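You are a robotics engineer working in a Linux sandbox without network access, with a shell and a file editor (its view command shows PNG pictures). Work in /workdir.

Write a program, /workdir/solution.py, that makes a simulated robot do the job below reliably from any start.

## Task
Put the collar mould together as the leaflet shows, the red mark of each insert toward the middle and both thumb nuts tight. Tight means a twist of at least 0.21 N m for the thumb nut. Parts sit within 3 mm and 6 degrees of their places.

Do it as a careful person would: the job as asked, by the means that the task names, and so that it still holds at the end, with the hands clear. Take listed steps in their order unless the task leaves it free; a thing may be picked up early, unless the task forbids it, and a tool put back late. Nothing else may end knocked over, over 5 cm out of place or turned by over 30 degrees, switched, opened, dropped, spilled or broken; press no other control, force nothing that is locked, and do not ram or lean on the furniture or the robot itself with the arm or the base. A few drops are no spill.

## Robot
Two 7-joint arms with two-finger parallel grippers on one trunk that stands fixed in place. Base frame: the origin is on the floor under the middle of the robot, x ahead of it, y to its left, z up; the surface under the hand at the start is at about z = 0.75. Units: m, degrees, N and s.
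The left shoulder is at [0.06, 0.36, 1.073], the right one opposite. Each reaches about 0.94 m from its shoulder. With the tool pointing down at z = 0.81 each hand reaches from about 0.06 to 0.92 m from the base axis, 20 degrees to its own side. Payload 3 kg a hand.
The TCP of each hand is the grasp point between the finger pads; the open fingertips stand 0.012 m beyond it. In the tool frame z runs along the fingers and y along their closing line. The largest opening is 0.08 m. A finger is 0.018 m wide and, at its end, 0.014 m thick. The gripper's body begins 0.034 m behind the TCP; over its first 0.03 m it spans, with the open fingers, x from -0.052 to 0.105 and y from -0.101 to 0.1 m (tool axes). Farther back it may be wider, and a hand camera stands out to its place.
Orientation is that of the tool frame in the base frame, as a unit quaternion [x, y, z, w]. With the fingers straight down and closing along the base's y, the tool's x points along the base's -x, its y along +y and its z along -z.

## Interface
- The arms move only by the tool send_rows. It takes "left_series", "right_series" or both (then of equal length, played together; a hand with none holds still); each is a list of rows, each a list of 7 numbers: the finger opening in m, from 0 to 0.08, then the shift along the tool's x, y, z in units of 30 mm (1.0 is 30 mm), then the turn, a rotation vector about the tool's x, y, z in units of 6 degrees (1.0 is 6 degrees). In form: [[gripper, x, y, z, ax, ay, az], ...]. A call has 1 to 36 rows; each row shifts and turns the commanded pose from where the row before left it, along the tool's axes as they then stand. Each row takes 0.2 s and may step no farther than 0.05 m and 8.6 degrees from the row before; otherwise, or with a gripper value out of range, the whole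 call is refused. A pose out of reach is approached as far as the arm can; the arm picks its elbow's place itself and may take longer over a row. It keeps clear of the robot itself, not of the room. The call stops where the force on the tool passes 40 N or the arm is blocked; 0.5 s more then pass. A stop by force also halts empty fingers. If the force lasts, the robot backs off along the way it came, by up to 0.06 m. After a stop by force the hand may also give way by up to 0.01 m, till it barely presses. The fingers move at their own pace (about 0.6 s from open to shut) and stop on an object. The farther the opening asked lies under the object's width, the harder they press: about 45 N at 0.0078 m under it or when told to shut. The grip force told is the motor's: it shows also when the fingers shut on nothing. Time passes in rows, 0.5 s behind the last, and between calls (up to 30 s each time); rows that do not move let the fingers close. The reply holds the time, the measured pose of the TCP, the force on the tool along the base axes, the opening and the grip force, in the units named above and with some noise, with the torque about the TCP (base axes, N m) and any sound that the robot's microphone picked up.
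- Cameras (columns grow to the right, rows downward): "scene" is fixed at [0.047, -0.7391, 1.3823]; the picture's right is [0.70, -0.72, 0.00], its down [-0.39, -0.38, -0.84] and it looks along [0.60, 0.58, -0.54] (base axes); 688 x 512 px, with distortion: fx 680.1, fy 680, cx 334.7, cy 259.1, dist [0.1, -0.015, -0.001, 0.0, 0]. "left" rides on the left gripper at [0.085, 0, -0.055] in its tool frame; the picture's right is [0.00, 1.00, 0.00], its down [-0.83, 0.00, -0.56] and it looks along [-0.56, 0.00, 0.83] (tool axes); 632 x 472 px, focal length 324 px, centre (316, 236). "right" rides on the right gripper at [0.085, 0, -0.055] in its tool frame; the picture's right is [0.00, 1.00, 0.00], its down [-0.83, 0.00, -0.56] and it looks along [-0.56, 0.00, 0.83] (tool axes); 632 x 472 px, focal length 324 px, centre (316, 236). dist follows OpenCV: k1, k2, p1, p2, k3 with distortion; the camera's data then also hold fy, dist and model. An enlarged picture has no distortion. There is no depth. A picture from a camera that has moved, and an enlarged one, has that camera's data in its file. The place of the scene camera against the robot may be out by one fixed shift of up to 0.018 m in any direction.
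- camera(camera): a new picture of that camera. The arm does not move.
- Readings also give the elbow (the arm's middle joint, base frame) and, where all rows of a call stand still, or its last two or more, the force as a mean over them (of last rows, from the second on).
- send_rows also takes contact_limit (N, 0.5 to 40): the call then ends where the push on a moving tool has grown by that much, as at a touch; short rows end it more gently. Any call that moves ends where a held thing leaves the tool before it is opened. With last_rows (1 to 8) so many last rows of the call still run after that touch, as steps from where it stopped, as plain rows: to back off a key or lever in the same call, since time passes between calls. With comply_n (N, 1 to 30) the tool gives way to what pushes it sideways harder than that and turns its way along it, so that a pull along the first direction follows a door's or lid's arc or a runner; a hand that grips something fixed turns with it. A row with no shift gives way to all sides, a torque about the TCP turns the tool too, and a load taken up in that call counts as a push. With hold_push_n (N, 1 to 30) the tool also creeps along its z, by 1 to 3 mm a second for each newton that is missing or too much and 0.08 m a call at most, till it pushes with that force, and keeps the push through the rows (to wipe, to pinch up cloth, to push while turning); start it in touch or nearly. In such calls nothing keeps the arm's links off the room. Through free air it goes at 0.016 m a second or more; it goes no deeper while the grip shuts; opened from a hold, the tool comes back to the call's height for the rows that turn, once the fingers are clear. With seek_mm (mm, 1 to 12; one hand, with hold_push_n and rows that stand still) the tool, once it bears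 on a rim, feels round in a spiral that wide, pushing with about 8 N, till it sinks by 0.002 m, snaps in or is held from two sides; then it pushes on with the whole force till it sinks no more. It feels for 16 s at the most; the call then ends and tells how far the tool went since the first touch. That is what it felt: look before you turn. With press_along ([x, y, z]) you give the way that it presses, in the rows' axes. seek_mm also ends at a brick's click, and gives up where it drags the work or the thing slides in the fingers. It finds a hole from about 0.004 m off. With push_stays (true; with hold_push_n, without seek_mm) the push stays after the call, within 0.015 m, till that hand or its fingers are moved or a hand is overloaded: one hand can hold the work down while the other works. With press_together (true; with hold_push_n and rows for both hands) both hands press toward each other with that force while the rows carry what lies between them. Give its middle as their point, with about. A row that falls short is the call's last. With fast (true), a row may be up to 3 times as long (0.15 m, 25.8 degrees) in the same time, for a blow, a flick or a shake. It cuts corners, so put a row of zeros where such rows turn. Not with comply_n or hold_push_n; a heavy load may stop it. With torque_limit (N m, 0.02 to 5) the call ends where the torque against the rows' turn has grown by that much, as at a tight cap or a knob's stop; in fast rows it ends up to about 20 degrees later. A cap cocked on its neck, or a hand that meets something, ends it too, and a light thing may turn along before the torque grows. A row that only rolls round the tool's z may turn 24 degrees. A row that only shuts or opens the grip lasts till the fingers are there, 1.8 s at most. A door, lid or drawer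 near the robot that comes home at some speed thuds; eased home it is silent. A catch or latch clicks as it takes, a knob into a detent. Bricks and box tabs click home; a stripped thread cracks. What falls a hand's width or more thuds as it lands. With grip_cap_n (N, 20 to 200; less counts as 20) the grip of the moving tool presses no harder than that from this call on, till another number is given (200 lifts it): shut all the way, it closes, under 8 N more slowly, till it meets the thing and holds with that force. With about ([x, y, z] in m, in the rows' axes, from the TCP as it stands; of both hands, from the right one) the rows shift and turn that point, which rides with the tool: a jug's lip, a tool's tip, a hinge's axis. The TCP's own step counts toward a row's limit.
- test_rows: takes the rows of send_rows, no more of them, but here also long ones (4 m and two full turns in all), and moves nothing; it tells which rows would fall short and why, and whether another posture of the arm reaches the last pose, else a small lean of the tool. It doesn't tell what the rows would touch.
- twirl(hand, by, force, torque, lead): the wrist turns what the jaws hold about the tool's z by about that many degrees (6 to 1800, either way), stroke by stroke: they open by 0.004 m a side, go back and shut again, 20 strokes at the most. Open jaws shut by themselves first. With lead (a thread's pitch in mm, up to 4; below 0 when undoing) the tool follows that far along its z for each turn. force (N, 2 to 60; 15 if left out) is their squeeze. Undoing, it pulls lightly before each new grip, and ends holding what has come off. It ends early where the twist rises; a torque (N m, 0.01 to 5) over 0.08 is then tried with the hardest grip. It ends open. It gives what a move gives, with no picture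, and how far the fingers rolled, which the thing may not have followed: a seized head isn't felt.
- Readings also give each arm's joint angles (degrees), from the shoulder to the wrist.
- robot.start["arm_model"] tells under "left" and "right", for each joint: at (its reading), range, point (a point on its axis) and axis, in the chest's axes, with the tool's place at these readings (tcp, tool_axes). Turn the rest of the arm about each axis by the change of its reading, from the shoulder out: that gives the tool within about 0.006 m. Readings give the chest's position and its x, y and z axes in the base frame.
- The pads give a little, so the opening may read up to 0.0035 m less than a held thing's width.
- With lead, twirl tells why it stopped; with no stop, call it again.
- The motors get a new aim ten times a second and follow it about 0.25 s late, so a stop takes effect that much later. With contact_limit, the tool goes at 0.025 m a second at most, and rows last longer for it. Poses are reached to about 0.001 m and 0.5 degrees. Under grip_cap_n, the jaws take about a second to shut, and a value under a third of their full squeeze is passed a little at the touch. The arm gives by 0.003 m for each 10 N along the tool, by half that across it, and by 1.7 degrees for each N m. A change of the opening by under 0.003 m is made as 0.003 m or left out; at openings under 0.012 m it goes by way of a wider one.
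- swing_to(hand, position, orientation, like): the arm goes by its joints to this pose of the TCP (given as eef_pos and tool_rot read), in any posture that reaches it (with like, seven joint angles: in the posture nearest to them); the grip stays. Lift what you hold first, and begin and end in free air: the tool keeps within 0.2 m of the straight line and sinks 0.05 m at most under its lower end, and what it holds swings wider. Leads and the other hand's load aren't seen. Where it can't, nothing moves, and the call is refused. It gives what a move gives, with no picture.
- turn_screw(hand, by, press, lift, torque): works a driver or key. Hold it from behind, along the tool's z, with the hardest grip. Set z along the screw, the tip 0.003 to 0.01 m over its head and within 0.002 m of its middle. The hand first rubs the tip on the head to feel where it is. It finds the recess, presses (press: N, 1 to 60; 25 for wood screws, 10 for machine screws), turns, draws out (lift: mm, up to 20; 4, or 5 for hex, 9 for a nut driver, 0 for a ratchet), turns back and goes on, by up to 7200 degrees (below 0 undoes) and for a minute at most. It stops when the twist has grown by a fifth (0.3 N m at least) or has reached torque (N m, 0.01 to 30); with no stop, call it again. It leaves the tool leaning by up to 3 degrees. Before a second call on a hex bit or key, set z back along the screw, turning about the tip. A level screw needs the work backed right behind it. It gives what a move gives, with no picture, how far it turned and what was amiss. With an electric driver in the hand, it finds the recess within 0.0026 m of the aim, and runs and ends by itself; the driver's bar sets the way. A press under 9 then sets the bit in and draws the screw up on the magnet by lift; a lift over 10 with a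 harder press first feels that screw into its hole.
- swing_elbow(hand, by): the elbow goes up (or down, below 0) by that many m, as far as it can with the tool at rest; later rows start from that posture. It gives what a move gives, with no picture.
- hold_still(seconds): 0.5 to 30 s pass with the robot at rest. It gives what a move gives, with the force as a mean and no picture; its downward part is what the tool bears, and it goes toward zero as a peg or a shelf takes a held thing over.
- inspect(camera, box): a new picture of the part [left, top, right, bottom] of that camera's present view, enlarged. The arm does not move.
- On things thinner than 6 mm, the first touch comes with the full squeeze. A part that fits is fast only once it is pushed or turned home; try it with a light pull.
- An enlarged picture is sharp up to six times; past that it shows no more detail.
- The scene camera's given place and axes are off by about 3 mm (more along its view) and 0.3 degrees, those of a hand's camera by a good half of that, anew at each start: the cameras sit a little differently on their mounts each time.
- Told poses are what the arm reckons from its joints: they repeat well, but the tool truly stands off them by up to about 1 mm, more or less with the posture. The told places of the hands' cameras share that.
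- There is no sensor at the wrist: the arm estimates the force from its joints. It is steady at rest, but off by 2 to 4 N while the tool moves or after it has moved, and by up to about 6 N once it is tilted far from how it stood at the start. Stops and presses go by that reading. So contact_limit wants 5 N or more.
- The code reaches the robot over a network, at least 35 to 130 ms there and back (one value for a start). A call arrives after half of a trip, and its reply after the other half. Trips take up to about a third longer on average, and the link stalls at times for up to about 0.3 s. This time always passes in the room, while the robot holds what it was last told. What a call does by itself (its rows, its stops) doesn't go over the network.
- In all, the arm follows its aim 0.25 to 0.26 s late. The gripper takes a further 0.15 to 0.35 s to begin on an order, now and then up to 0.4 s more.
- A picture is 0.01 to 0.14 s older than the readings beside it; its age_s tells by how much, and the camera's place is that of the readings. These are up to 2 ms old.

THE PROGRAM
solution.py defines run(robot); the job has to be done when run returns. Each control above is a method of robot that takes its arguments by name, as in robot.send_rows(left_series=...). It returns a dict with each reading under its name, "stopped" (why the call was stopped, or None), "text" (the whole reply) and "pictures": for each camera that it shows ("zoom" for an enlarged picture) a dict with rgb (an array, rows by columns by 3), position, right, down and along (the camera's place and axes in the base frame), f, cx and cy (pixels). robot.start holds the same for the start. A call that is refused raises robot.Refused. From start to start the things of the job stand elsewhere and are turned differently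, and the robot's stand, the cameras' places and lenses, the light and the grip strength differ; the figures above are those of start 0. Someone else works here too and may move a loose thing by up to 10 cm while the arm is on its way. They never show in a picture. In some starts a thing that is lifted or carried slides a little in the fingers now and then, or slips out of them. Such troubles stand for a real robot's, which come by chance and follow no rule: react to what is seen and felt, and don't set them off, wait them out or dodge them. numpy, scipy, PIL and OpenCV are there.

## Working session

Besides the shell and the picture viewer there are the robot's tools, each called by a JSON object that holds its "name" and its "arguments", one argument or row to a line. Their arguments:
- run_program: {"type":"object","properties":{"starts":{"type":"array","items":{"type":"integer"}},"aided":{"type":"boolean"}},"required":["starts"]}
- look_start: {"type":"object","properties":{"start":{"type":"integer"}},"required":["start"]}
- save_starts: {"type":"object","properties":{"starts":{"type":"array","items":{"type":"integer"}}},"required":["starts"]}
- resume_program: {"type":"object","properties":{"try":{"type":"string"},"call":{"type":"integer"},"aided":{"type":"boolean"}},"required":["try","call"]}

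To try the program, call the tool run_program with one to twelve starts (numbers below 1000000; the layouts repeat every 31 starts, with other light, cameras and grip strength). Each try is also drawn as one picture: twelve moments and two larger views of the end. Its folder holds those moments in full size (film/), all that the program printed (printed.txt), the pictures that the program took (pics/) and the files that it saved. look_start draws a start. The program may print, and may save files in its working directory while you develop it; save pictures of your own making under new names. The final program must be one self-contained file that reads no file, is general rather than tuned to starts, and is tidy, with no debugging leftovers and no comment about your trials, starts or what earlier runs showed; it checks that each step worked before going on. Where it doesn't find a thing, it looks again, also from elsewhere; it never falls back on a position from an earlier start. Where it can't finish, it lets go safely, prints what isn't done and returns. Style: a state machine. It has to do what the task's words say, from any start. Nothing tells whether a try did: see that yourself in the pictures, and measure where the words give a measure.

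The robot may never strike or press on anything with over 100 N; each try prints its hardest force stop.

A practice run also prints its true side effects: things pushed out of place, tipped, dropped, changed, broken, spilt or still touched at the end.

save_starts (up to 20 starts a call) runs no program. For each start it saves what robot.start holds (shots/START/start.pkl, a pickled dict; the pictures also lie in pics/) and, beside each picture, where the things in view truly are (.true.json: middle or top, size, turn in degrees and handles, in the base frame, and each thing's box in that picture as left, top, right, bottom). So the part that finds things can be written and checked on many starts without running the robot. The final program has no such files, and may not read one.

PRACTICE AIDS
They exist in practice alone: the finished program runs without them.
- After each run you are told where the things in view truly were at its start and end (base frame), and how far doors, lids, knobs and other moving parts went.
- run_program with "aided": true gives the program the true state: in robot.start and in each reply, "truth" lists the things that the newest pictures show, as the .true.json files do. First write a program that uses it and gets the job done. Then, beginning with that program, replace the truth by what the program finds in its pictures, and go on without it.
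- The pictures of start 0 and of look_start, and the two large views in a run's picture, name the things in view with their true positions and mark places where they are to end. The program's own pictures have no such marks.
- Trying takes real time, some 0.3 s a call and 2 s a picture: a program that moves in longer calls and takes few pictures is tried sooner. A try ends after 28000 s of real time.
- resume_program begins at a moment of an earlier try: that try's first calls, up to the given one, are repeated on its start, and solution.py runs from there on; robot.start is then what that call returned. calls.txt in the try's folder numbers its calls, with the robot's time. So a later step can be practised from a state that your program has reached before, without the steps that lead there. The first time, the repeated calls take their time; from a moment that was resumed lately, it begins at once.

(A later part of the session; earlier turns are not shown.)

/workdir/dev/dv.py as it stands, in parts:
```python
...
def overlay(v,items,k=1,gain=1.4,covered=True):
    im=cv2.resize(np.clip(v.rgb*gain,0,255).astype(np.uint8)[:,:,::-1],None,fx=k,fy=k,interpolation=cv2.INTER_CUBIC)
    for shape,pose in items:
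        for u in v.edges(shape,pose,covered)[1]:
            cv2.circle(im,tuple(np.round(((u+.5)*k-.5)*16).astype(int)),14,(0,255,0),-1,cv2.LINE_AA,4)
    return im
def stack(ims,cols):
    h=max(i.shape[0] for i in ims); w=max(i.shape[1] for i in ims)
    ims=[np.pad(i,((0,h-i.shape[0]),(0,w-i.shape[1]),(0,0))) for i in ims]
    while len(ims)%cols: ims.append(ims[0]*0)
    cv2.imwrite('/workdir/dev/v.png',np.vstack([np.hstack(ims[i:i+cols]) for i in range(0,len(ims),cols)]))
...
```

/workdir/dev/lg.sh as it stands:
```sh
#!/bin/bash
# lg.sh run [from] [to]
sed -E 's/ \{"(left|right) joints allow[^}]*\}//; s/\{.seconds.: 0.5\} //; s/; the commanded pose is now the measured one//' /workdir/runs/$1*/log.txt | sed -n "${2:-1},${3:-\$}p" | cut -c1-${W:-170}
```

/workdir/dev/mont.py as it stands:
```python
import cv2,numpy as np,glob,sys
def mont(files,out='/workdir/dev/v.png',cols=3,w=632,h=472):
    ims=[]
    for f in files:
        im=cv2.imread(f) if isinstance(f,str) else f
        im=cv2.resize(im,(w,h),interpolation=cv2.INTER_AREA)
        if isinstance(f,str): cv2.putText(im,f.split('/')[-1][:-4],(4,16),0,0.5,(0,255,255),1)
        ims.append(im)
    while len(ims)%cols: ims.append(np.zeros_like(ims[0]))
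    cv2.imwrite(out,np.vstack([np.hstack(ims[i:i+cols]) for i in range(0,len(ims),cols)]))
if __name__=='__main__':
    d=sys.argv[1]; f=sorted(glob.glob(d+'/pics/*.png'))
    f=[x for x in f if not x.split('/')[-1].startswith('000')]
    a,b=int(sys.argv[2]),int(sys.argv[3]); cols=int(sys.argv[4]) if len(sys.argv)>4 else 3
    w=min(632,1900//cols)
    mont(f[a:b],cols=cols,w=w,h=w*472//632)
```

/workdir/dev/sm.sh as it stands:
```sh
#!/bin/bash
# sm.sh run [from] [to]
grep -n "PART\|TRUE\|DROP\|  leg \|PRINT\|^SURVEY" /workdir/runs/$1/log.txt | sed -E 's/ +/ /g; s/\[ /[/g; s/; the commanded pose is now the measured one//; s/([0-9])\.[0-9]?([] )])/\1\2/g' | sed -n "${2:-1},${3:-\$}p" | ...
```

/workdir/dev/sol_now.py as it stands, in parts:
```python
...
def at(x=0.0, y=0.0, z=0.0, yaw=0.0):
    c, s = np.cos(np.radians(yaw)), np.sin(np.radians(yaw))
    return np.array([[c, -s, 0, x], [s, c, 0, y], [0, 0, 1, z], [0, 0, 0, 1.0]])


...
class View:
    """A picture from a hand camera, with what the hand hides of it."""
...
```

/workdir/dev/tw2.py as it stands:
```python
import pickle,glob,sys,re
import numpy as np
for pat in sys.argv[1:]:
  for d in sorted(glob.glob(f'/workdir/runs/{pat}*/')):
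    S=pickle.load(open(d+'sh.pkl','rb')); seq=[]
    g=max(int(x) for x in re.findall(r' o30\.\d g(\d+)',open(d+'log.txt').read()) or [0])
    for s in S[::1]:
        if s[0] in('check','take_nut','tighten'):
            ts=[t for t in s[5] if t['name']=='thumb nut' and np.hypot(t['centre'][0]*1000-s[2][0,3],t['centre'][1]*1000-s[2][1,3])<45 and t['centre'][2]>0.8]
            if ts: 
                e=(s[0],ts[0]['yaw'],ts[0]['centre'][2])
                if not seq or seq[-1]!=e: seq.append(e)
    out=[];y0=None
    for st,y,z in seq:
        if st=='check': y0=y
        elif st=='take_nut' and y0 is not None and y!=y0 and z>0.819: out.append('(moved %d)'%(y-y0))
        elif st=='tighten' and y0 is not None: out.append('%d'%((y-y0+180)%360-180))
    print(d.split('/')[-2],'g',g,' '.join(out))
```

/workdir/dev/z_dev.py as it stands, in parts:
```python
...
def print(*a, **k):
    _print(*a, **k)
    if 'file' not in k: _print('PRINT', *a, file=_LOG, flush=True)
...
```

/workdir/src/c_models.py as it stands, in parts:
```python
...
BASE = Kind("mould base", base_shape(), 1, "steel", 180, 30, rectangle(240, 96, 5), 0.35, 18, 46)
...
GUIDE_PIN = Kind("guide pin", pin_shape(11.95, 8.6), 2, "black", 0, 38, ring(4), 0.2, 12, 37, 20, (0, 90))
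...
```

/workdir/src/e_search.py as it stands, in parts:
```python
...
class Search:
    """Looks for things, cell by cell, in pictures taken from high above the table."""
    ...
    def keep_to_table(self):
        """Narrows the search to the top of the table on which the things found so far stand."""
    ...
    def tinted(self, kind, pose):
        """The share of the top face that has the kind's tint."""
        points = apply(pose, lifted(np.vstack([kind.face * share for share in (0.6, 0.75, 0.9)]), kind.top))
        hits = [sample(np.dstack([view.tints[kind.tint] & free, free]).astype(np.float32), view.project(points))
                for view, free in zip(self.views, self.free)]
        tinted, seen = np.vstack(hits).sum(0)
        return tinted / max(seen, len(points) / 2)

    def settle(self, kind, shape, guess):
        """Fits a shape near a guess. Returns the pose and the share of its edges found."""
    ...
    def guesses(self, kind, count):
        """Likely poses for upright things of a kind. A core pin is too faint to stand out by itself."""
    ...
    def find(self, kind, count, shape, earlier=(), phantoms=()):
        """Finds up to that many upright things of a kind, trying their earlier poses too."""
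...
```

{"name": "run_program", "arguments": {
  "starts": [135,200,201,202,203,204,205,206,207,208,209,210],
  "aided": true
}}

```text
start 135: the program ran to its end; ended at 550 s after 383 calls; force stops 0; side effects: none; picture: runs/046_start135/film.png
truly, at the start (base frame, m): mould base middle [0.808, 0.057, 0.785], turned -74.0 degrees; cavity insert middle [0.843, 0.239, 0.763], turned 49.0 degrees; core pin middle [0.674, -0.158, 0.774], turned -51.0 degrees; guide pin middle [0.836, -0.142, 0.77], turned -77.0 degrees; cavity insert middle [0.781, 0.481, 0.763], turned 15.0 degrees; core pin middle [0.699, -0.189, 0.774], turned -51.0 degrees; guide pin middle [0.652, 0.053, 0.77], turned -26.0 degrees; cover plate middle [0.677, 0.411, 0.756], turned -94.0 degrees; sprue bush middle [0.645, 0.008, 0.761], turned -83.0 degrees; thumb nut middle [0.868, -0.324, 0.759], turned 122.0 degrees; thumb nut middle [0.84, -0.415, 0.759], turned 120.0 degrees; pin block middle [0.727, -0.224, 0.758], turned -51.0 degrees
truly, at the end (base frame, m): mould base middle [0.738, 0.02, 0.785], turned -73.0 degrees; cavity insert middle [0.727, 0.055, 0.779], turned -73.0 degrees; core pin middle [0.748, -0.013, 0.786], turned -44.0 degrees; guide pin middle [0.717, 0.091, 0.786], turned -61.0 degrees; cavity insert middle [0.748, -0.014, 0.779], turned 107.0 degrees; core pin middle [0.727, 0.055, 0.786], turned -43.0 degrees; guide pin middle [0.759, -0.05, 0.786], turned 35.0 degrees; cover plate middle [0.738, 0.021, 0.798], turned -73.0 degrees; sprue bush middle [0.738, 0.02, 0.804], turned -111.0 degrees; thumb nut middle [0.71, 0.114, 0.813], turned 102.0 degrees; thumb nut middle [0.766, -0.074, 0.813], turned 93.0 degrees; pin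 block middle [0.727, -0.224, 0.758], turned -51.0 degrees
the cavity insert is in its place
the cavity insert is in its place
the core pin is in its place
the core pin is in its place
the guide pin is in its place
the guide pin is in its place
the cover plate is in its place
the sprue bush is in its place
the thumb nut is in its place
the thumb nut is tight
the thumb nut is in its place
the thumb nut is tight
the mould is together and both nuts are tight
t=550

start 200: the program ran to its end; ended at 481 s after 352 calls; force stops 0; side effects: none; picture: runs/046_start200/film.png
truly, at the start (base frame, m): mould base middle [0.645, -0.043, 0.785], turned -13.0 degrees; cavity insert middle [0.736, 0.171, 0.763], turned -32.0 degrees; core pin middle [0.654, -0.194, 0.774], turned -116.0 degrees; guide pin middle [0.751, -0.315, 0.77], turned 5.0 degrees; cavity insert middle [0.804, 0.299, 0.763], turned 28.0 degrees; core pin middle [0.637, -0.229, 0.774], turned -116.0 degrees; guide pin middle [0.797, -0.282, 0.77], turned -150.0 degrees; cover plate middle [0.572, 0.212, 0.756], turned -84.0 degrees; sprue bush middle [0.685, -0.402, 0.761], turned -164.0 degrees; thumb nut middle [0.613, -0.427, 0.759], turned 129.0 degrees; thumb nut middle [0.767, -0.453, 0.759], turned -150.0 degrees; pin block middle [0.618, -0.27, 0.758], turned -116.0 degrees; leaflet middle [0.902, -0.026, 0.883], turned -93.0 degrees
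truly, at the end (base frame, m): mould base middle [0.645, -0.043, 0.785], turned -13.0 degrees; cavity insert middle [0.61, -0.034, 0.779], turned -13.0 degrees; core pin middle [0.68, -0.051, 0.787], turned -119.0 degrees; guide pin middle [0.717, -0.06, 0.786], turned 5.0 degrees; cavity insert middle [0.68, -0.051, 0.779], turned 167.0 degrees; core pin middle [0.61, -0.035, 0.786], turned -118.0 degrees; guide pin middle [0.573, -0.026, 0.786], turned -163.0 degrees; cover plate middle [0.645, -0.044, 0.798], turned -14.0 degrees; sprue bush middle [0.645, -0.044, 0.804], turned -162.0 degrees; thumb nut middle [0.74, -0.066, 0.813], turned 105.0 degrees; thumb nut middle [0.55, -0.02, 0.813], turned -171.0 degrees; pin block middle [0.618, -0.27, 0.758], turned -116.0 degrees
the cavity insert is in its place
the cavity insert is in its place
the core pin is in its place
the core pin is in its place
the guide pin is in its place
the guide pin is in its place
the cover plate is in its place
the sprue bush is in its place
the thumb nut is in its place
the thumb nut is tight
the thumb nut is in its place
the thumb nut is tight
the mould is together and both nuts are tight
t=481

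start 201: the program ran to its end; ended at 283 s after 229 calls; force stops 0; side effects: none; picture: runs/046_start201/film.png
truly, at the start (base frame, m): mould base middle [0.599, 0.031, 0.785], turned 6.0 degrees; cavity insert middle [0.689, 0.14, 0.763], turned -96.0 degrees; core pin middle [0.492, -0.099, 0.774], turned -76.0 degrees; guide pin middle [0.719, -0.072, 0.77], turned 114.0 degrees; cavity insert middle [0.687, 0.328, 0.763], turned 91.0 degrees; core pin middle [0.502, -0.137, 0.774], turned -76.0 degrees; guide pin middle [0.689, -0.143, 0.77], turned 3.0 degrees; cover plate middle [0.575, 0.253, 0.756], turned -95.0 degrees; sprue bush middle [0.662, -0.061, 0.761], turned -136.0 degrees; thumb nut middle [0.734, -0.229, 0.759], turned 106.0 degrees; thumb nut middle [0.635, -0.259, 0.759], turned 170.0 degrees; pin block middle [0.513, -0.181, 0.758], turned -76.0 degrees; leaflet middle [0.854, 0.054, 0.883], turned -93.0 degrees
truly, at the end (base frame, m): mould base middle [0.599, 0.031, 0.785], turned 6.0 degrees; cavity insert middle [0.635, 0.035, 0.779], turned -174.0 degrees; core pin middle [0.563, 0.028, 0.786], turned -67.0 degrees; guide pin middle [0.689, -0.03, 0.756], turned -29.0 degrees; cavity insert middle [0.564, 0.028, 0.779], turned 6.0 degrees; core pin middle [0.635, 0.034, 0.786], turned -68.0 degrees; guide pin middle [0.525, 0.024, 0.786], turned -7.0 degrees; cover plate middle [0.575, 0.253, 0.756], turned -95.0 degrees; sprue bush middle [0.662, -0.061, 0.761], turned -136.0 degrees; thumb nut middle [0.734, -0.229, 0.759], turned 106.0 degrees; thumb nut middle [0.635, -0.259, 0.759], turned 170.0 degrees; pin block middle [0.513, -0.181, 0.758], turned -75.0 degrees
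the cavity insert is in its place
the cavity insert is in its place
the core pin is in its place
the core pin is in its place
the guide pin is in its place
carry: the right hand did not get through: stopped in row 4 (right hand): the held thing left the tool; the commanded pose is now the measured one
no guide pin is found where a hand can take it
no guide pin is found where a hand can take it
no guide pin is found where a hand can take it
no guide pin is found where a hand can take it
no guide pin is found where a hand can take it
not done: placing a guide pin, placing a cover plate, placing a sprue bush, placing a thumb nut, placing a thumb nut, tightening a thumb nut, tightening a thumb nut
t=283

start 202: the program ran to its end; ended at 596 s after 422 calls; force stops 0; side effects: none; picture: runs/046_start202/film.png
truly, at the start (base frame, m): mould base middle [0.758, 0.018, 0.785], turned 158.0 degrees; cavity insert middle [0.835, 0.208, 0.763], turned 145.0 degrees; core pin middle [0.817, -0.175, 0.774], turned -113.0 degrees; guide pin middle [0.626, -0.124, 0.77], turned 126.0 degrees; cavity insert middle [0.879, 0.453, 0.763], turned 85.0 degrees; core pin middle [0.802, -0.211, 0.774], turned -113.0 degrees; guide pin middle [0.681, -0.157, 0.77], turned 22.0 degrees; cover plate middle [0.667, 0.305, 0.756], turned 114.0 degrees; sprue bush middle [0.693, -0.107, 0.761], turned 143.0 degrees; thumb nut middle [0.794, -0.12, 0.759], turned 5.0 degrees; thumb nut middle [0.656, -0.289, 0.759], turned 15.0 degrees
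truly, at the end (base frame, m): mould base middle [0.723, -0.021, 0.785], turned 136.0 degrees; cavity insert middle [0.749, -0.046, 0.779], turned 136.0 degrees; core pin middle [0.696, 0.004, 0.786], turned -105.0 degrees; guide pin middle [0.776, -0.072, 0.786], turned 127.0 degrees; cavity insert middle [0.697, 0.004, 0.779], turned -44.0 degrees; core pin middle [0.748, -0.046, 0.786], turned -119.0 degrees; guide pin middle [0.669, 0.03, 0.786], turned 24.0 degrees; cover plate middle [0.722, -0.021, 0.798], turned 137.0 degrees; sprue bush middle [0.722, -0.021, 0.804], turned 129.0 degrees; thumb nut middle [0.652, 0.046, 0.813], turned -20.0 degrees; thumb nut middle [0.794, -0.089, 0.813], turned -13.0 degrees; pin block middle [0.784, -0.253, 0.758], turned -113.0 degrees
the cavity insert is in its place
the cavity insert is in its place
the core pin is in its place
the core pin is in its place
the guide pin is in its place
the guide pin is in its place
the cover plate is in its place
the sprue bush is in its place
the thumb nut is in its place
the thumb nut is tight
the thumb nut is in its place
the thumb nut is tight
the mould is together and both nuts are tight
t=596

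start 203: the program ran to its end; ended at 666 s after 449 calls; force stops 0; side effects: none; picture: runs/046_start203/film.png
truly, at the start (base frame, m): mould base middle [0.712, 0.054, 0.785], turned 81.0 degrees; cavity insert middle [0.816, 0.34, 0.763], turned 52.0 degrees; core pin middle [0.63, -0.116, 0.774], turned -114.0 degrees; guide pin middle [0.875, -0.168, 0.77], turned 101.0 degrees; cavity insert middle [0.691, 0.373, 0.763], turned -96.0 degrees; core pin middle [0.614, -0.152, 0.774], turned -114.0 degrees; guide pin middle [0.683, -0.273, 0.77], turned 64.0 degrees; cover plate middle [0.56, 0.266, 0.756], turned -94.0 degrees; sprue bush middle [0.698, -0.397, 0.761], turned -161.0 degrees; thumb nut middle [0.553, 0.004, 0.759], turned -9.0 degrees; thumb nut middle [0.845, -0.212, 0.759], turned 25.0 degrees; pin block middle [0.596, -0.193, 0.758], turned -114.0 degrees; leaflet middle [0.909, 0.074, 0.883], turned -90.0 degrees
truly, at the end (base frame, m): mould base middle [0.711, 0.054, 0.785], turned 81.0 degrees; cavity insert middle [0.717, 0.09, 0.779], turned -99.0 degrees; core pin middle [0.718, 0.09, 0.786], turned -114.0 degrees; guide pin middle [0.723, 0.127, 0.786], turned 31.0 degrees; cavity insert middle [0.706, 0.019, 0.779], turned 81.0 degrees; core pin middle [0.706, 0.019, 0.787], turned -115.0 degrees; guide pin middle [0.7, -0.019, 0.786], turned 70.0 degrees; cover plate middle [0.713, 0.054, 0.798], turned -99.0 degrees; sprue bush middle [0.713, 0.054, 0.804], turned -151.0 degrees; thumb nut middle [0.696, -0.043, 0.813], turned -33.0 degrees; thumb nut middle [0.727, 0.151, 0.813], turned -9.0 degrees; pin block middle [0.596, -0.193, 0.758], turned -114.0 degrees
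the cavity insert is not where it was
the cavity insert is in its place
the cavity insert is in its place
the core pin is in its place
the core pin is in its place
the guide pin is in its place
the guide pin is in its place
the cover plate is in its place
the sprue bush is in its place
the thumb nut is in its place
the thumb nut is tight
the thumb nut is in its place
the thumb nut is tight
the mould is together and both nuts are tight
t=666

start 204: the program ran to its end; ended at 494 s after 352 calls; force stops 0; side effects: none; picture: runs/046_start204/film.png
truly, at the start (base frame, m): mould base middle [0.643, 0.062, 0.785], turned 50.0 degrees; cavity insert middle [0.74, 0.316, 0.763], turned -72.0 degrees; core pin middle [0.693, -0.144, 0.774], turned -88.0 degrees; guide pin middle [0.589, -0.091, 0.77], turned -17.0 degrees; cavity insert middle [0.704, 0.43, 0.763], turned -72.0 degrees; core pin middle [0.694, -0.183, 0.774], turned -88.0 degrees; guide pin middle [0.844, -0.274, 0.77], turned 113.0 degrees; cover plate middle [0.566, 0.324, 0.756], turned -102.0 degrees; sprue bush middle [0.649, -0.374, 0.761], turned 13.0 degrees; thumb nut middle [0.539, -0.108, 0.759], turned -94.0 degrees; thumb nut middle [0.609, -0.212, 0.759], turned 32.0 degrees; pin block middle [0.696, -0.228, 0.758], turned -88.0 degrees; leaflet middle [0.896, 0.046, 0.883], turned -86.0 degrees
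truly, at the end (base frame, m): mould base middle [0.643, 0.062, 0.785], turned 50.0 degrees; core pin middle [0.62, 0.035, 0.786], turned -85.0 degrees; guide pin middle [0.595, 0.006, 0.786], turned -27.0 degrees; core pin middle [0.667, 0.09, 0.786], turned -85.0 degrees; guide pin middle [0.691, 0.119, 0.786], turned 133.0 degrees; cover plate middle [0.643, 0.063, 0.798], turned -130.0 degrees; sprue bush middle [0.643, 0.063, 0.804], turned 17.0 degrees; thumb nut middle [0.58, -0.013, 0.813], turned -117.0 degrees; thumb nut middle [0.706, 0.137, 0.813], turned 11.0 degrees; pin block middle [0.696, -0.228, 0.758], turned -88.0 degrees
the cavity insert is in its place
the cavity insert is in its place
the core pin is in its place
the core pin is in its place
the guide pin is in its place
the guide pin is in its place
the cover plate is in its place
the sprue bush is in its place
the thumb nut is in its place
the thumb nut is tight
the thumb nut is in its place
the thumb nut is tight
the mould is together and both nuts are tight
t=494

start 205: the program ran to its end; ended at 575 s after 421 calls; force stops 0; side effects: none; picture: runs/046_start205/film.png
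truly, at the start (base frame, m): mould base middle [0.691, -0.045, 0.785], turned -152.0 degrees; cavity insert middle [0.801, 0.109, 0.763], turned -102.0 degrees; core pin middle [0.735, -0.222, 0.774], turned -90.0 degrees; guide pin middle [0.627, -0.406, 0.77], turned -109.0 degrees; cavity insert middle [0.789, 0.218, 0.763], turned -26.0 degrees; core pin middle [0.735, -0.261, 0.774], turned -90.0 degrees; guide pin middle [0.68, -0.296, 0.77], turned -24.0 degrees; cover plate middle [0.664, 0.293, 0.756], turned -115.0 degrees; sprue bush middle [0.831, -0.238, 0.761], turned -100.0 degrees; thumb nut middle [0.577, -0.194, 0.759], turned -102.0 degrees; thumb nut middle [0.865, -0.376, 0.759], turned 140.0 degrees; pin block middle [0.735, -0.306, 0.758], turned -90.0 degrees; leaflet middle [0.958, 0.017, 0.883], turned -87.0 degrees
truly, at the end (base frame, m): mould base middle [0.68, -0.042, 0.785], turned -128.0 degrees; cavity insert middle [0.703, -0.013, 0.779], turned -128.0 degrees; core pin middle [0.659, -0.07, 0.786], turned -83.0 degrees; guide pin middle [0.635, -0.1, 0.786], turned -101.0 degrees; cavity insert middle [0.658, -0.07, 0.779], turned 52.0 degrees; core pin middle [0.703, -0.013, 0.786], turned -83.0 degrees; guide pin middle [0.726, 0.017, 0.786], turned -17.0 degrees; cover plate middle [0.681, -0.042, 0.798], turned -128.0 degrees; sprue bush middle [0.681, -0.042, 0.804], turned -92.0 degrees; thumb nut middle [0.62, -0.119, 0.813], turned -125.0 degrees; thumb nut middle [0.74, 0.036, 0.813], turned 123.0 degrees; pin block middle [0.735, -0.306, 0.758], turned -90.0 degrees
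the cavity insert is in its place
the cavity insert is in its place
the core pin is in its place
the core pin is in its place
the guide pin is in its place
the guide pin is in its place
the cover plate is in its place
the sprue bush is in its place
the thumb nut is in its place
the thumb nut is tight
the thumb nut is in its place
the thumb nut is tight
the mould is together and both nuts are tight
t=575

start 206: the program ran to its end; ended at 498 s after 357 calls; force stops 0; side effects: none; picture: runs/046_start206/film.png
truly, at the start (base frame, m): mould base middle [0.632, -0.051, 0.785], turned -99.0 degrees; cavity insert middle [0.52, -0.055, 0.763], turned 20.0 degrees; core pin middle [0.542, -0.253, 0.774], turned -87.0 degrees; guide pin middle [0.608, -0.267, 0.77], turned 156.0 degrees; cavity insert middle [0.732, 0.237, 0.763], turned -33.0 degrees; core pin middle [0.544, -0.292, 0.774], turned -87.0 degrees; guide pin middle [0.525, -0.176, 0.77], turned -51.0 degrees; cover plate middle [0.561, 0.215, 0.756], turned -122.0 degrees; sprue bush middle [0.661, -0.466, 0.761], turned -97.0 degrees; thumb nut middle [0.475, -0.132, 0.759], turned -39.0 degrees; thumb nut middle [0.478, -0.38, 0.759], turned -172.0 degrees; pin block middle [0.546, -0.337, 0.758], turned -87.0 degrees; leaflet middle [0.83, -0.041, 0.883], turned -84.0 degrees
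truly, at the end (base frame, m): mould base middle [0.632, -0.051, 0.785], turned -99.0 degrees; core pin middle [0.626, -0.086, 0.786], turned -84.0 degrees; guide pin middle [0.644, 0.022, 0.786], turned 163.0 degrees; core pin middle [0.638, -0.015, 0.786], turned -83.0 degrees; guide pin middle [0.621, -0.124, 0.786], turned -45.0 degrees; cover plate middle [0.632, -0.051, 0.798], turned -99.0 degrees; sprue bush middle [0.632, -0.052, 0.804], turned -90.0 degrees; thumb nut middle [0.647, 0.046, 0.813], turned -61.0 degrees; thumb nut middle [0.617, -0.148, 0.813], turned 168.0 degrees; pin block middle [0.545, -0.337, 0.758], turned -87.0 degrees; leaflet middle [0.83, -0.041, 0.883], turned -84.0 degrees
the cavity insert is in its place
the cavity insert is in its place
the core pin is in its place
the core pin is in its place
the guide pin is in its place
the guide pin is in its place
the cover plate is in its place
the sprue bush is in its place
the thumb nut is in its place
the thumb nut is tight
the thumb nut is in its place
the thumb nut is tight
the mould is together and both nuts are tight
t=498

start 207: the program ran to its end; ended at 630 s after 437 calls; force stops 0; side effects: none; picture: runs/046_start207/film.png
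truly, at the start (base frame, m): mould base middle [0.745, 0.164, 0.785], turned -92.0 degrees; cavity insert middle [0.656, 0.192, 0.763], turned -93.0 degrees; core pin middle [0.752, -0.088, 0.774], turned -90.0 degrees; guide pin middle [0.696, -0.231, 0.77], turned -44.0 degrees; cavity insert middle [0.729, 0.368, 0.763], turned -75.0 degrees; core pin middle [0.752, -0.127, 0.774], turned -90.0 degrees; guide pin middle [0.875, -0.206, 0.77], turned 59.0 degrees; cover plate middle [0.585, 0.273, 0.756], turned 92.0 degrees; sprue bush middle [0.601, -0.01, 0.761], turned -144.0 degrees; thumb nut middle [0.63, -0.283, 0.759], turned 50.0 degrees; thumb nut middle [0.643, -0.343, 0.759], turned -54.0 degrees; pin block middle [0.752, -0.172, 0.758], turned -90.0 degrees; leaflet middle [0.931, 0.037, 0.883], turned -92.0 degrees
truly, at the end (base frame, m): mould base middle [0.687, 0.067, 0.785], turned -92.0 degrees; cavity insert middle [0.686, 0.031, 0.779], turned 88.0 degrees; core pin middle [0.686, 0.031, 0.786], turned -92.0 degrees; guide pin middle [0.685, -0.007, 0.786], turned -46.0 degrees; cavity insert middle [0.688, 0.103, 0.779], turned -92.0 degrees; core pin middle [0.688, 0.103, 0.786], turned -91.0 degrees; guide pin middle [0.689, 0.141, 0.786], turned 56.0 degrees; cover plate middle [0.687, 0.067, 0.798], turned 88.0 degrees; sprue bush middle [0.687, 0.067, 0.804], turned -145.0 degrees; thumb nut middle [0.684, -0.031, 0.813], turned 18.0 degrees; thumb nut middle [0.689, 0.165, 0.813], turned -83.0 degrees; pin block middle [0.751, -0.172, 0.758], turned -90.0 degrees
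the cavity insert is in its place
the cavity insert is in its place
the core pin is in its place
the core pin is in its place
the guide pin is in its place
the guide pin is in its place
the cover plate is not where it was
the cover plate is in its place
the sprue bush is in its place
the thumb nut is in its place
the thumb nut is tight
the thumb nut is in its place
the thumb nut is tight
the mould is together and both nuts are tight
t=630

start 208: the program ran to its end; ended at 602 s after 428 calls; force stops 0; side effects: none; picture: runs/046_start208/film.png
truly, at the start (base frame, m): mould base middle [0.798, 0.14, 0.785], turned -78.0 degrees; cavity insert middle [0.666, 0.128, 0.763], turned 24.0 degrees; core pin middle [0.785, -0.072, 0.774], turned -90.0 degrees; guide pin middle [0.846, -0.219, 0.77], turned -71.0 degrees; cavity insert middle [0.845, 0.353, 0.763], turned 1.0 degrees; core pin middle [0.785, -0.111, 0.774], turned -90.0 degrees; guide pin middle [0.657, 0.011, 0.77], turned 39.0 degrees; cover plate middle [0.647, 0.31, 0.756], turned -95.0 degrees; sprue bush middle [0.718, -0.3, 0.761], turned -174.0 degrees; thumb nut middle [0.679, -0.035, 0.759], turned 122.0 degrees; thumb nut middle [0.716, -0.249, 0.759], turned -62.0 degrees; pin block middle [0.785, -0.156, 0.758], turned -90.0 degrees
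truly, at the end (base frame, m): mould base middle [0.75, 0.117, 0.785], turned -99.0 degrees; core pin middle [0.755, 0.153, 0.786], turned -99.0 degrees; guide pin middle [0.762, 0.19, 0.786], turned -125.0 degrees; core pin middle [0.744, 0.082, 0.786], turned -99.0 degrees; guide pin middle [0.738, 0.044, 0.786], turned 74.0 degrees; cover plate middle [0.75, 0.117, 0.798], turned -99.0 degrees; sprue bush middle [0.749, 0.117, 0.804], turned 178.0 degrees; thumb nut middle [0.734, 0.02, 0.813], turned 85.0 degrees; thumb nut middle [0.765, 0.214, 0.813], turned -75.0 degrees; pin block middle [0.785, -0.156, 0.758], turned -90.0 degrees
the cavity insert is in its place
the cavity insert is in its place
the core pin is in its place
the core pin is in its place
the guide pin is in its place
the guide pin is in its place
the cover plate is in its place
the sprue bush is in its place
the thumb nut is in its place
the thumb nut is tight
the thumb nut is in its place
the thumb nut is tight
the mould is together and both nuts are tight
t=602

start 209: the program ran to its end; ended at 676 s after 506 calls; force stops 0; side effects: none; picture: runs/046_start209/film.png
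truly, at the start (base frame, m): mould base middle [0.557, 0.066, 0.785], turned 119.0 degrees; cavity insert middle [0.683, 0.27, 0.763], turned 53.0 degrees; core pin middle [0.571, -0.116, 0.774], turned -72.0 degrees; guide pin middle [0.698, 0.066, 0.77], turned 119.0 degrees; cavity insert middle [0.814, 0.375, 0.763], turned 142.0 degrees; core pin middle [0.583, -0.153, 0.774], turned -72.0 degrees; guide pin middle [0.495, -0.218, 0.77], turned 76.0 degrees; cover plate middle [0.54, 0.344, 0.756], turned -78.0 degrees; sprue bush middle [0.784, -0.225, 0.761], turned -89.0 degrees; thumb nut middle [0.691, 0.136, 0.759], turned 10.0 degrees; thumb nut middle [0.579, -0.354, 0.759], turned 168.0 degrees; pin block middle [0.597, -0.196, 0.758], turned -72.0 degrees; leaflet middle [0.86, 0.106, 0.883], turned -90.0 degrees
truly, at the end (base frame, m): mould base middle [0.557, 0.066, 0.785], turned 119.0 degrees; cavity insert middle [0.54, 0.097, 0.779], turned -61.0 degrees; core pin middle [0.573, 0.034, 0.786], turned -77.0 degrees; guide pin middle [0.521, 0.131, 0.786], turned 121.0 degrees; cavity insert middle [0.574, 0.034, 0.779], turned 119.0 degrees; core pin middle [0.54, 0.097, 0.786], turned -61.0 degrees; guide pin middle [0.592, 0.001, 0.786], turned 75.0 degrees; cover plate middle [0.557, 0.066, 0.798], turned -61.0 degrees; sprue bush middle [0.557, 0.066, 0.804], turned -90.0 degrees; thumb nut middle [0.51, 0.152, 0.813], turned -19.0 degrees; thumb nut middle [0.603, -0.02, 0.813], turned 134.0 degrees; pin block middle [0.597, -0.195, 0.758], turned -72.0 degrees; leaflet middle [0.86, 0.106, 0.883], turned -90.0 degrees
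carry: the left hand did not get through: stopped in row 5 (left hand): the held thing left the tool; the commanded pose is now the measured one
the cavity insert is in its place
carry: the left hand did not get through: stopped in row 7 (left hand): the held thing left the tool; the commanded pose is now the measured one
the cavity insert is not where it was
the cavity insert is in its place
the core pin is in its place
the core pin is in its place
the guide pin is in its place
the guide pin is in its place
the cover plate is in its place
the sprue bush is in its place
the thumb nut is in its place
the thumb nut is tight
the thumb nut is in its place
the thumb nut is tight
the mould is together and both nuts are tight
t=676

start 210: the program ran to its end; ended at 650 s after 439 calls; force stops 0; side effects: none; picture: runs/046_start210/film.png
truly, at the start (base frame, m): mould base middle [0.667, -0.139, 0.785], turned 179.0 degrees; cavity insert middle [0.794, 0.028, 0.763], turned -113.0 degrees; core pin middle [0.72, -0.262, 0.774], turned -94.0 degrees; guide pin middle [0.788, -0.506, 0.77], turned -98.0 degrees; cavity insert middle [0.831, 0.215, 0.763], turned 40.0 degrees; core pin middle [0.717, -0.301, 0.774], turned -94.0 degrees; guide pin middle [0.718, -0.472, 0.77], turned 74.0 degrees; cover plate middle [0.678, 0.225, 0.756], turned 108.0 degrees; sprue bush middle [0.65, -0.335, 0.761], turned 6.0 degrees; thumb nut middle [0.635, -0.282, 0.759], turned 118.0 degrees; thumb nut middle [0.627, -0.395, 0.759], turned -58.0 degrees; pin block middle [0.714, -0.346, 0.758], turned -94.0 degrees
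truly, at the end (base frame, m): mould base middle [0.667, -0.14, 0.785], turned 180.0 degrees; core pin middle [0.631, -0.14, 0.786], turned -87.0 degrees; guide pin middle [0.593, -0.14, 0.786], turned -99.0 degrees; core pin middle [0.702, -0.14, 0.786], turned -90.0 degrees; guide pin middle [0.741, -0.14, 0.786], turned 73.0 degrees; cover plate middle [0.667, -0.141, 0.798], turned 180.0 degrees; sprue bush middle [0.667, -0.14, 0.804], turned 6.0 degrees; thumb nut middle [0.569, -0.139, 0.813], turned 90.0 degrees; thumb nut middle [0.765, -0.141, 0.813], turned -90.0 degrees; pin block middle [0.713, -0.346, 0.758], turned -94.0 degrees
the cavity insert is not where it was
the cavity insert is in its place
the cavity insert is in its place
carry: the right hand did not get through: stopped in row 3 (right hand): the held thing left the tool; the commanded pose is now the measured one
the core pin is in its place
the core pin is in its place
the guide pin is in its place
the guide pin is in its place
the cover plate is in its place
the sprue bush is in its place
the thumb nut is in its place
the thumb nut is tight
the thumb nut is in its place
the thumb nut is tight
the mould is together and both nuts are tight
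t=650
```

```bash
cd /workdir && dev/sm.sh 046_start201 | tail -50; python dev/tw2.py 046
```

```text
1:SURVEY t=0 call None
14: leg cavity insert left cost 0 grasp (687 329 28 y-89 t0) goal (563 27 16 y5 t0) seat
49:PRINT the cavity insert is in its place
51: leg cavity insert left cost 1 grasp (689 140 28 y-95 t0) goal (635 35 16 y-174 t0) seat
87:PRINT the cavity insert is in its place
93: leg core pin right cost 0 grasp (490 -99 44 y74 t0) goal (562 27 16 y110 t0) seat
128:PRINT the core pin is in its place
130: leg core pin right cost 0 grasp (500 -138 44 y74 t0) goal (635 34 16 y110 t0) seat
163:PRINT the core pin is in its place
165: leg guide pin right cost 0 grasp (686 -143 37 y15 t0) goal (525 23 16 y-9 t0) seat
195:PRINT the guide pin is in its place
197: leg guide pin right cost 0 grasp (716 -72 37 y-15 t0) goal (672 37 16 y20 t0) seat
209:PRINT carry: the right hand did not get through: stopped in row 4 (right hand): the held thing left the tool
214:SURVEY t=156 call 153
237:PRINT no guide pin is found where a hand can take it
238:SURVEY t=186 call 174
252:PRINT no guide pin is found where a hand can take it
253:SURVEY t=203 call 188
266:PRINT no guide pin is found where a hand can take it
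267:SURVEY t=225 call 201
280:PRINT no guide pin is found where a hand can take it
281:SURVEY t=249 call 214
294:PRINT no guide pin is found where a hand can take it
298:PRINT not done: placing a guide pin, placing a cover plate, placing a sprue bush, placing a thumb nut, placing a thumb nut, tightening a thumb nut
046_start135 g 30 -27 -21
046_start200 g 26 -26 -24
046_start201 g 0 
046_start202 g 32 -31 -26
046_start203 g 21 -29 -27
046_start204 g 39 -28 -26
046_start205 g 39 -29 -26
046_start206 g 44 -29 -29
046_start207 g 30 -30 -26
046_start208 g 42 -27 -18
046_start209 g 42 -32 -27
046_start210 g 38 -27 -30
```

View /workdir/runs/046_start201/film.png

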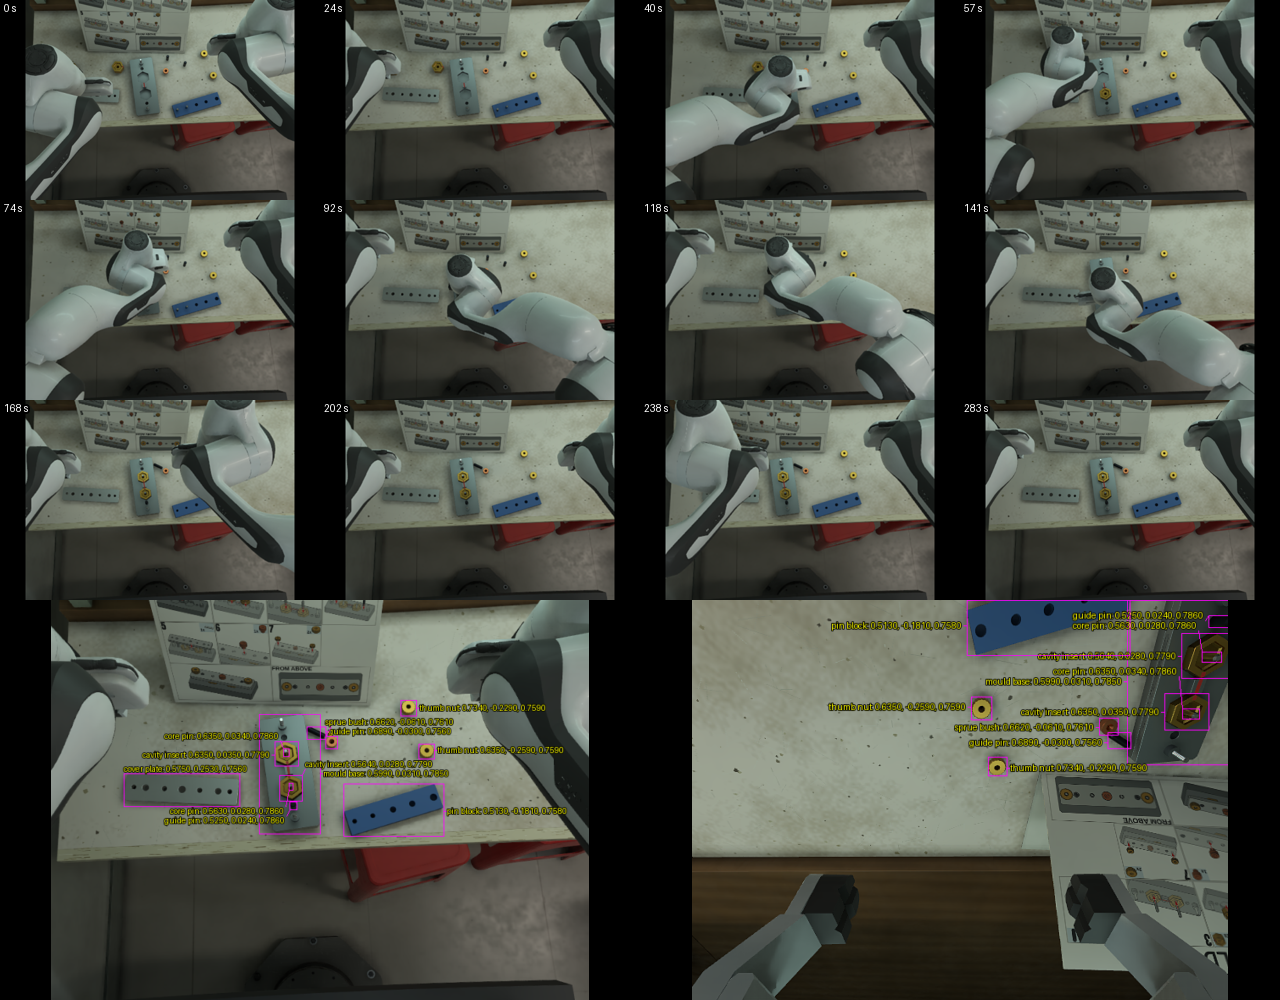

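```bash
cd /workdir && W=260 dev/lg.sh 046_start201 205 270 | grep -v " send_\| hold_0\| swing0"; cat dev/t43.py
```

```text
CARRY t=150 call 149
PRINT carry: the right hand did not get through: stopped in row 4 (right hand): the held thing left the tool
RECOVER t=152 call 150
SURVEY t=156 call 153
  things moul(599 31 y6) pin (511 -182 y105) leaf(759 57 y-93) cove(575 253 y85) thum(633 -261 y-0) thum(731 -230 y-0) spru(661 -62 y0) guid(835 272 y0)
  leads [('guid', array([673.1,  38.7,  36.5]), True)]
HUNT t=172 call 167
    fit v[44] n1590 (598.7 30.4 -1.0 y5.8 t0.0) moved [ 0.1 -0.2 -1. ] share 0.79
    fit v[44, 45] n96 (672.5 38.0 14.4 y5.8 t0.6) moved [-0.1  0.1 -0.6] share 0.32
    fit v[44, 45] n96 (672.6 38.1 29.0 y5.8 t0.4) moved [0.  0.1 0.5] share 0.40
HUNT t=186 call 174
CHOOSE t=186 call 174
PRINT no guide pin is found where a hand can take it
SURVEY t=186 call 174
  things moul(600 32 y6) pin (511 -182 y105) leaf(758 57 y-93) cove(575 253 y85) thum(633 -261 y-0) thum(731 -230 y-0) spru(661 -62 y0) guid(833 273 y0)
HUNT t=203 call 188
CHOOSE t=203 call 188
PRINT no guide pin is found where a hand can take it
SURVEY t=203 call 188
  things moul(599 32 y6) pin (511 -181 y104) leaf(758 58 y-93) cove(575 253 y85) thum(633 -261 y-0) thum(731 -230 y-0) spru(661 -61 y0) guid(832 273 y-0)
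HUNT t=225 call 201
CHOOSE t=225 call 201
PRINT no guide pin is found where a hand can take it
SURVEY t=225 call 201
from dv import *
import time
K={k.name:k for k in KINDS}
_C={}
def case(run,n):
    if run not in _C: _C[run]=(pickle.load(open(f'/workdir/runs/{run}/sh.pkl','rb')),pickle.load(open(f'/workdir/runs/{run}/cases.pkl','rb')))
    S,C=_C[run]; idx,name,point,others,filled,res=C[n]
    V=[View(*S[i][1:5]) for i in idx]
    ms=Shape().add(BASE.shape,np.eye(4))
    for k,off in filled: ms.add(K[k].shape,off)
    O=[Thing(K[k],p,ms if k==BASE.name else K[k].shape) for k,p in others]
    T={tuple(t['centre']):t for i in idx for t in S[i][5] if t['name']==name}
    T=[(np.array(t['centre'])*1000-TABLE_ORIGIN,t['tilt']) for t in T.values()]
    return V,K[name],point,O,res,T
def ncases(run):
    case(run,0); return len(_C[run][1])
def crop(v,items,point,r=38,size=300):
    im=overlay(v,items,1,1.3); c=v.project(point); h=r/v.pixel_size(point)
    M=np.array([[size/2/h,0,size/2-c[0]*size/2/h],[0,size/2/h,size/2-c[1]*size/2/h]])
    return cv2.warpAffine(im,M,(size,size),flags=cv2.INTER_AREA)
if __name__=='__main__':
    ims=[]
    for s,n in ((0,11),(2,3),(2,6),(0,4),(0,6),(0,13),(15,7),(15,12)):
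        V,kind,point,O,res,T=case(f'029_start{s}',n); m=apply(res,kind.middle)
        ims+=[crop(V[1],[(kind.shape,res)],m),crop(V[2],[(kind.shape,res)],m)]
    stack(ims,4)
```

```bash
cd /workdir/dev && cat dv.py | head -40; python - <<'E'
from dv import *
S=pickle.load(open('/workdir/runs/046_start201/sh.pkl','rb'))
idx=[i for i,s in enumerate(S) if s[0]=='survey']; print(idx)
V=[View(*S[i][1:5]) for i in idx[4:8]]
ims=[overlay(v,[(GUIDE_PIN.shape,at(834,273,0))],1,1.3) for v in V]
stack(ims,2)
s=Search(V); s.find(BASE,1,BASE.shape); s.keep_to_table(); print(s.bounds)
print(s.settle(GUIDE_PIN,GUIDE_PIN.shape,at(834,273,0))[1], s.tinted(GUIDE_PIN,at(834,273,0)))
print([(p[:2,3],v) for p,v in s.guesses(GUIDE_PIN,1)])
E
```

```text
import glob,pickle,json,sys,os
src=''.join(open(f).read() for f in sorted(glob.glob('/workdir/src/[a-z]_*.py')))
DBG=[]
exec(compile(src,'sol','exec'))
from mont import mont
def mkview(t,opening=80.,mount=None):
    return View(t[1],frame(t[2]*1000-TABLE_ORIGIN,t[3]),opening,mount)
def startview(s,side):
    r=pickle.load(open(f'/workdir/shots/{s}/start.pkl','rb'))
    return View(r['pictures'][side],frame(np.array(r[side+'_eef_pos'])*1000-TABLE_ORIGIN,Rotation.from_quat(r[side+'_tool_rot']).as_matrix()),r[side+'_opening']*1000)
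def rect(v,pose,xr,yr,s=10,gain=1.5,g=5):
    xs=np.arange(xr[0],xr[1],1/s); ys=np.arange(yr[1],yr[0],-1/s)
    X=np.stack(np.broadcast_arrays(xs[None,:],ys[:,None],0.),-1)
    im=np.clip(sample(v.rgb,v.project(apply(pose,X)))*gain,0,255).astype(np.uint8)[:,:,::-1].copy()
    for x in np.arange(np.ceil(xr[0]/g)*g,xr[1],g):
        u=int(round((x-xr[0])*s))
        if x%max(2*g,10 if s<10 else 0)==0: cv2.putText(im,'%d'%x,(u-8,12),0,.4,(0,255,255))
        for y in np.arange(np.ceil(yr[0]/g)*g,yr[1],g):
            w=int(round((yr[1]-y)*s)); cv2.circle(im,(u,w),1,(0,255,255),-1)
            if u<g*s and y%(2*g)==0: cv2.putText(im,'%d'%y,(2,w+4),0,.4,(0,255,255))
    return im
def overlay(v,items,k=1,gain=1.4,covered=True):
    im=cv2.resize(np.clip(v.rgb*gain,0,255).astype(np.uint8)[:,:,::-1],None,fx=k,fy=k,interpolation=cv2.INTER_CUBIC)
    for shape,pose in items:
        for u in v.edges(shape,pose,covered)[1]:
            cv2.circle(im,tuple(np.round(((u+.5)*k-.5)*16).astype(int)),14,(0,255,0),-1,cv2.LINE_AA,4)
    return im
def stack(ims,cols):
    h=max(i.shape[0] for i in ims); w=max(i.shape[1] for i in ims)
    ims=[np.pad(i,((0,h-i.shape[0]),(0,w-i.shape[1]),(0,0))) for i in ims]
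    while len(ims)%cols: ims.append(ims[0]*0)
    cv2.imwrite('/workdir/dev/v.png',np.vstack([np.hstack(ims[i:i+cols]) for i in range(0,len(ims),cols)]))
from scipy.optimize import least_squares
def refine(make,par,data,iters=4,window=.9,fixed=(),sig=3.):
    """data: list of (views,pose,leeway,axes,covered,args); jointly adjusts the shape's numbers and the poses"""
    par=dict(par); keys=[k for k in par if k not in fixed]; poses=[d[1] for d in data]; p0=dict(par)
    for it in range(iters):
        H=np.eye(len(keys))/sig**2; b=np.array([p0[k]-par[k] for k in keys])/sig**2; fr=[]
        for n,(views,start,lee,axes,cov,args) in enumerate(data):
            sh=make(par,*args); poses[n],q=fit(views,sh,poses[n],lee,1.2,axes,cov); pose=poses[n]; fr.append(q)
[0, 1, 2, 3, 4, 5, 6, 7, 40, 41, 42, 43, 46, 47, 48, 49, 50, 51, 52, 53, 54, 55, 56, 57, 58, 59, 60, 61]
[[ 435.5 -712.   -12. ]
 [ 957.   497.    12. ]]
0.2608695652173913 0.49312338
[(array([720., -70.]), np.float32(0.7562756)), (array([802.5, 277.5]), np.float32(0.7521539)), (array([ 687.5, -142.5]), np.float32(0.73409104)), (array([822.5, 277.5]), np.float32(0.66644716))]
```

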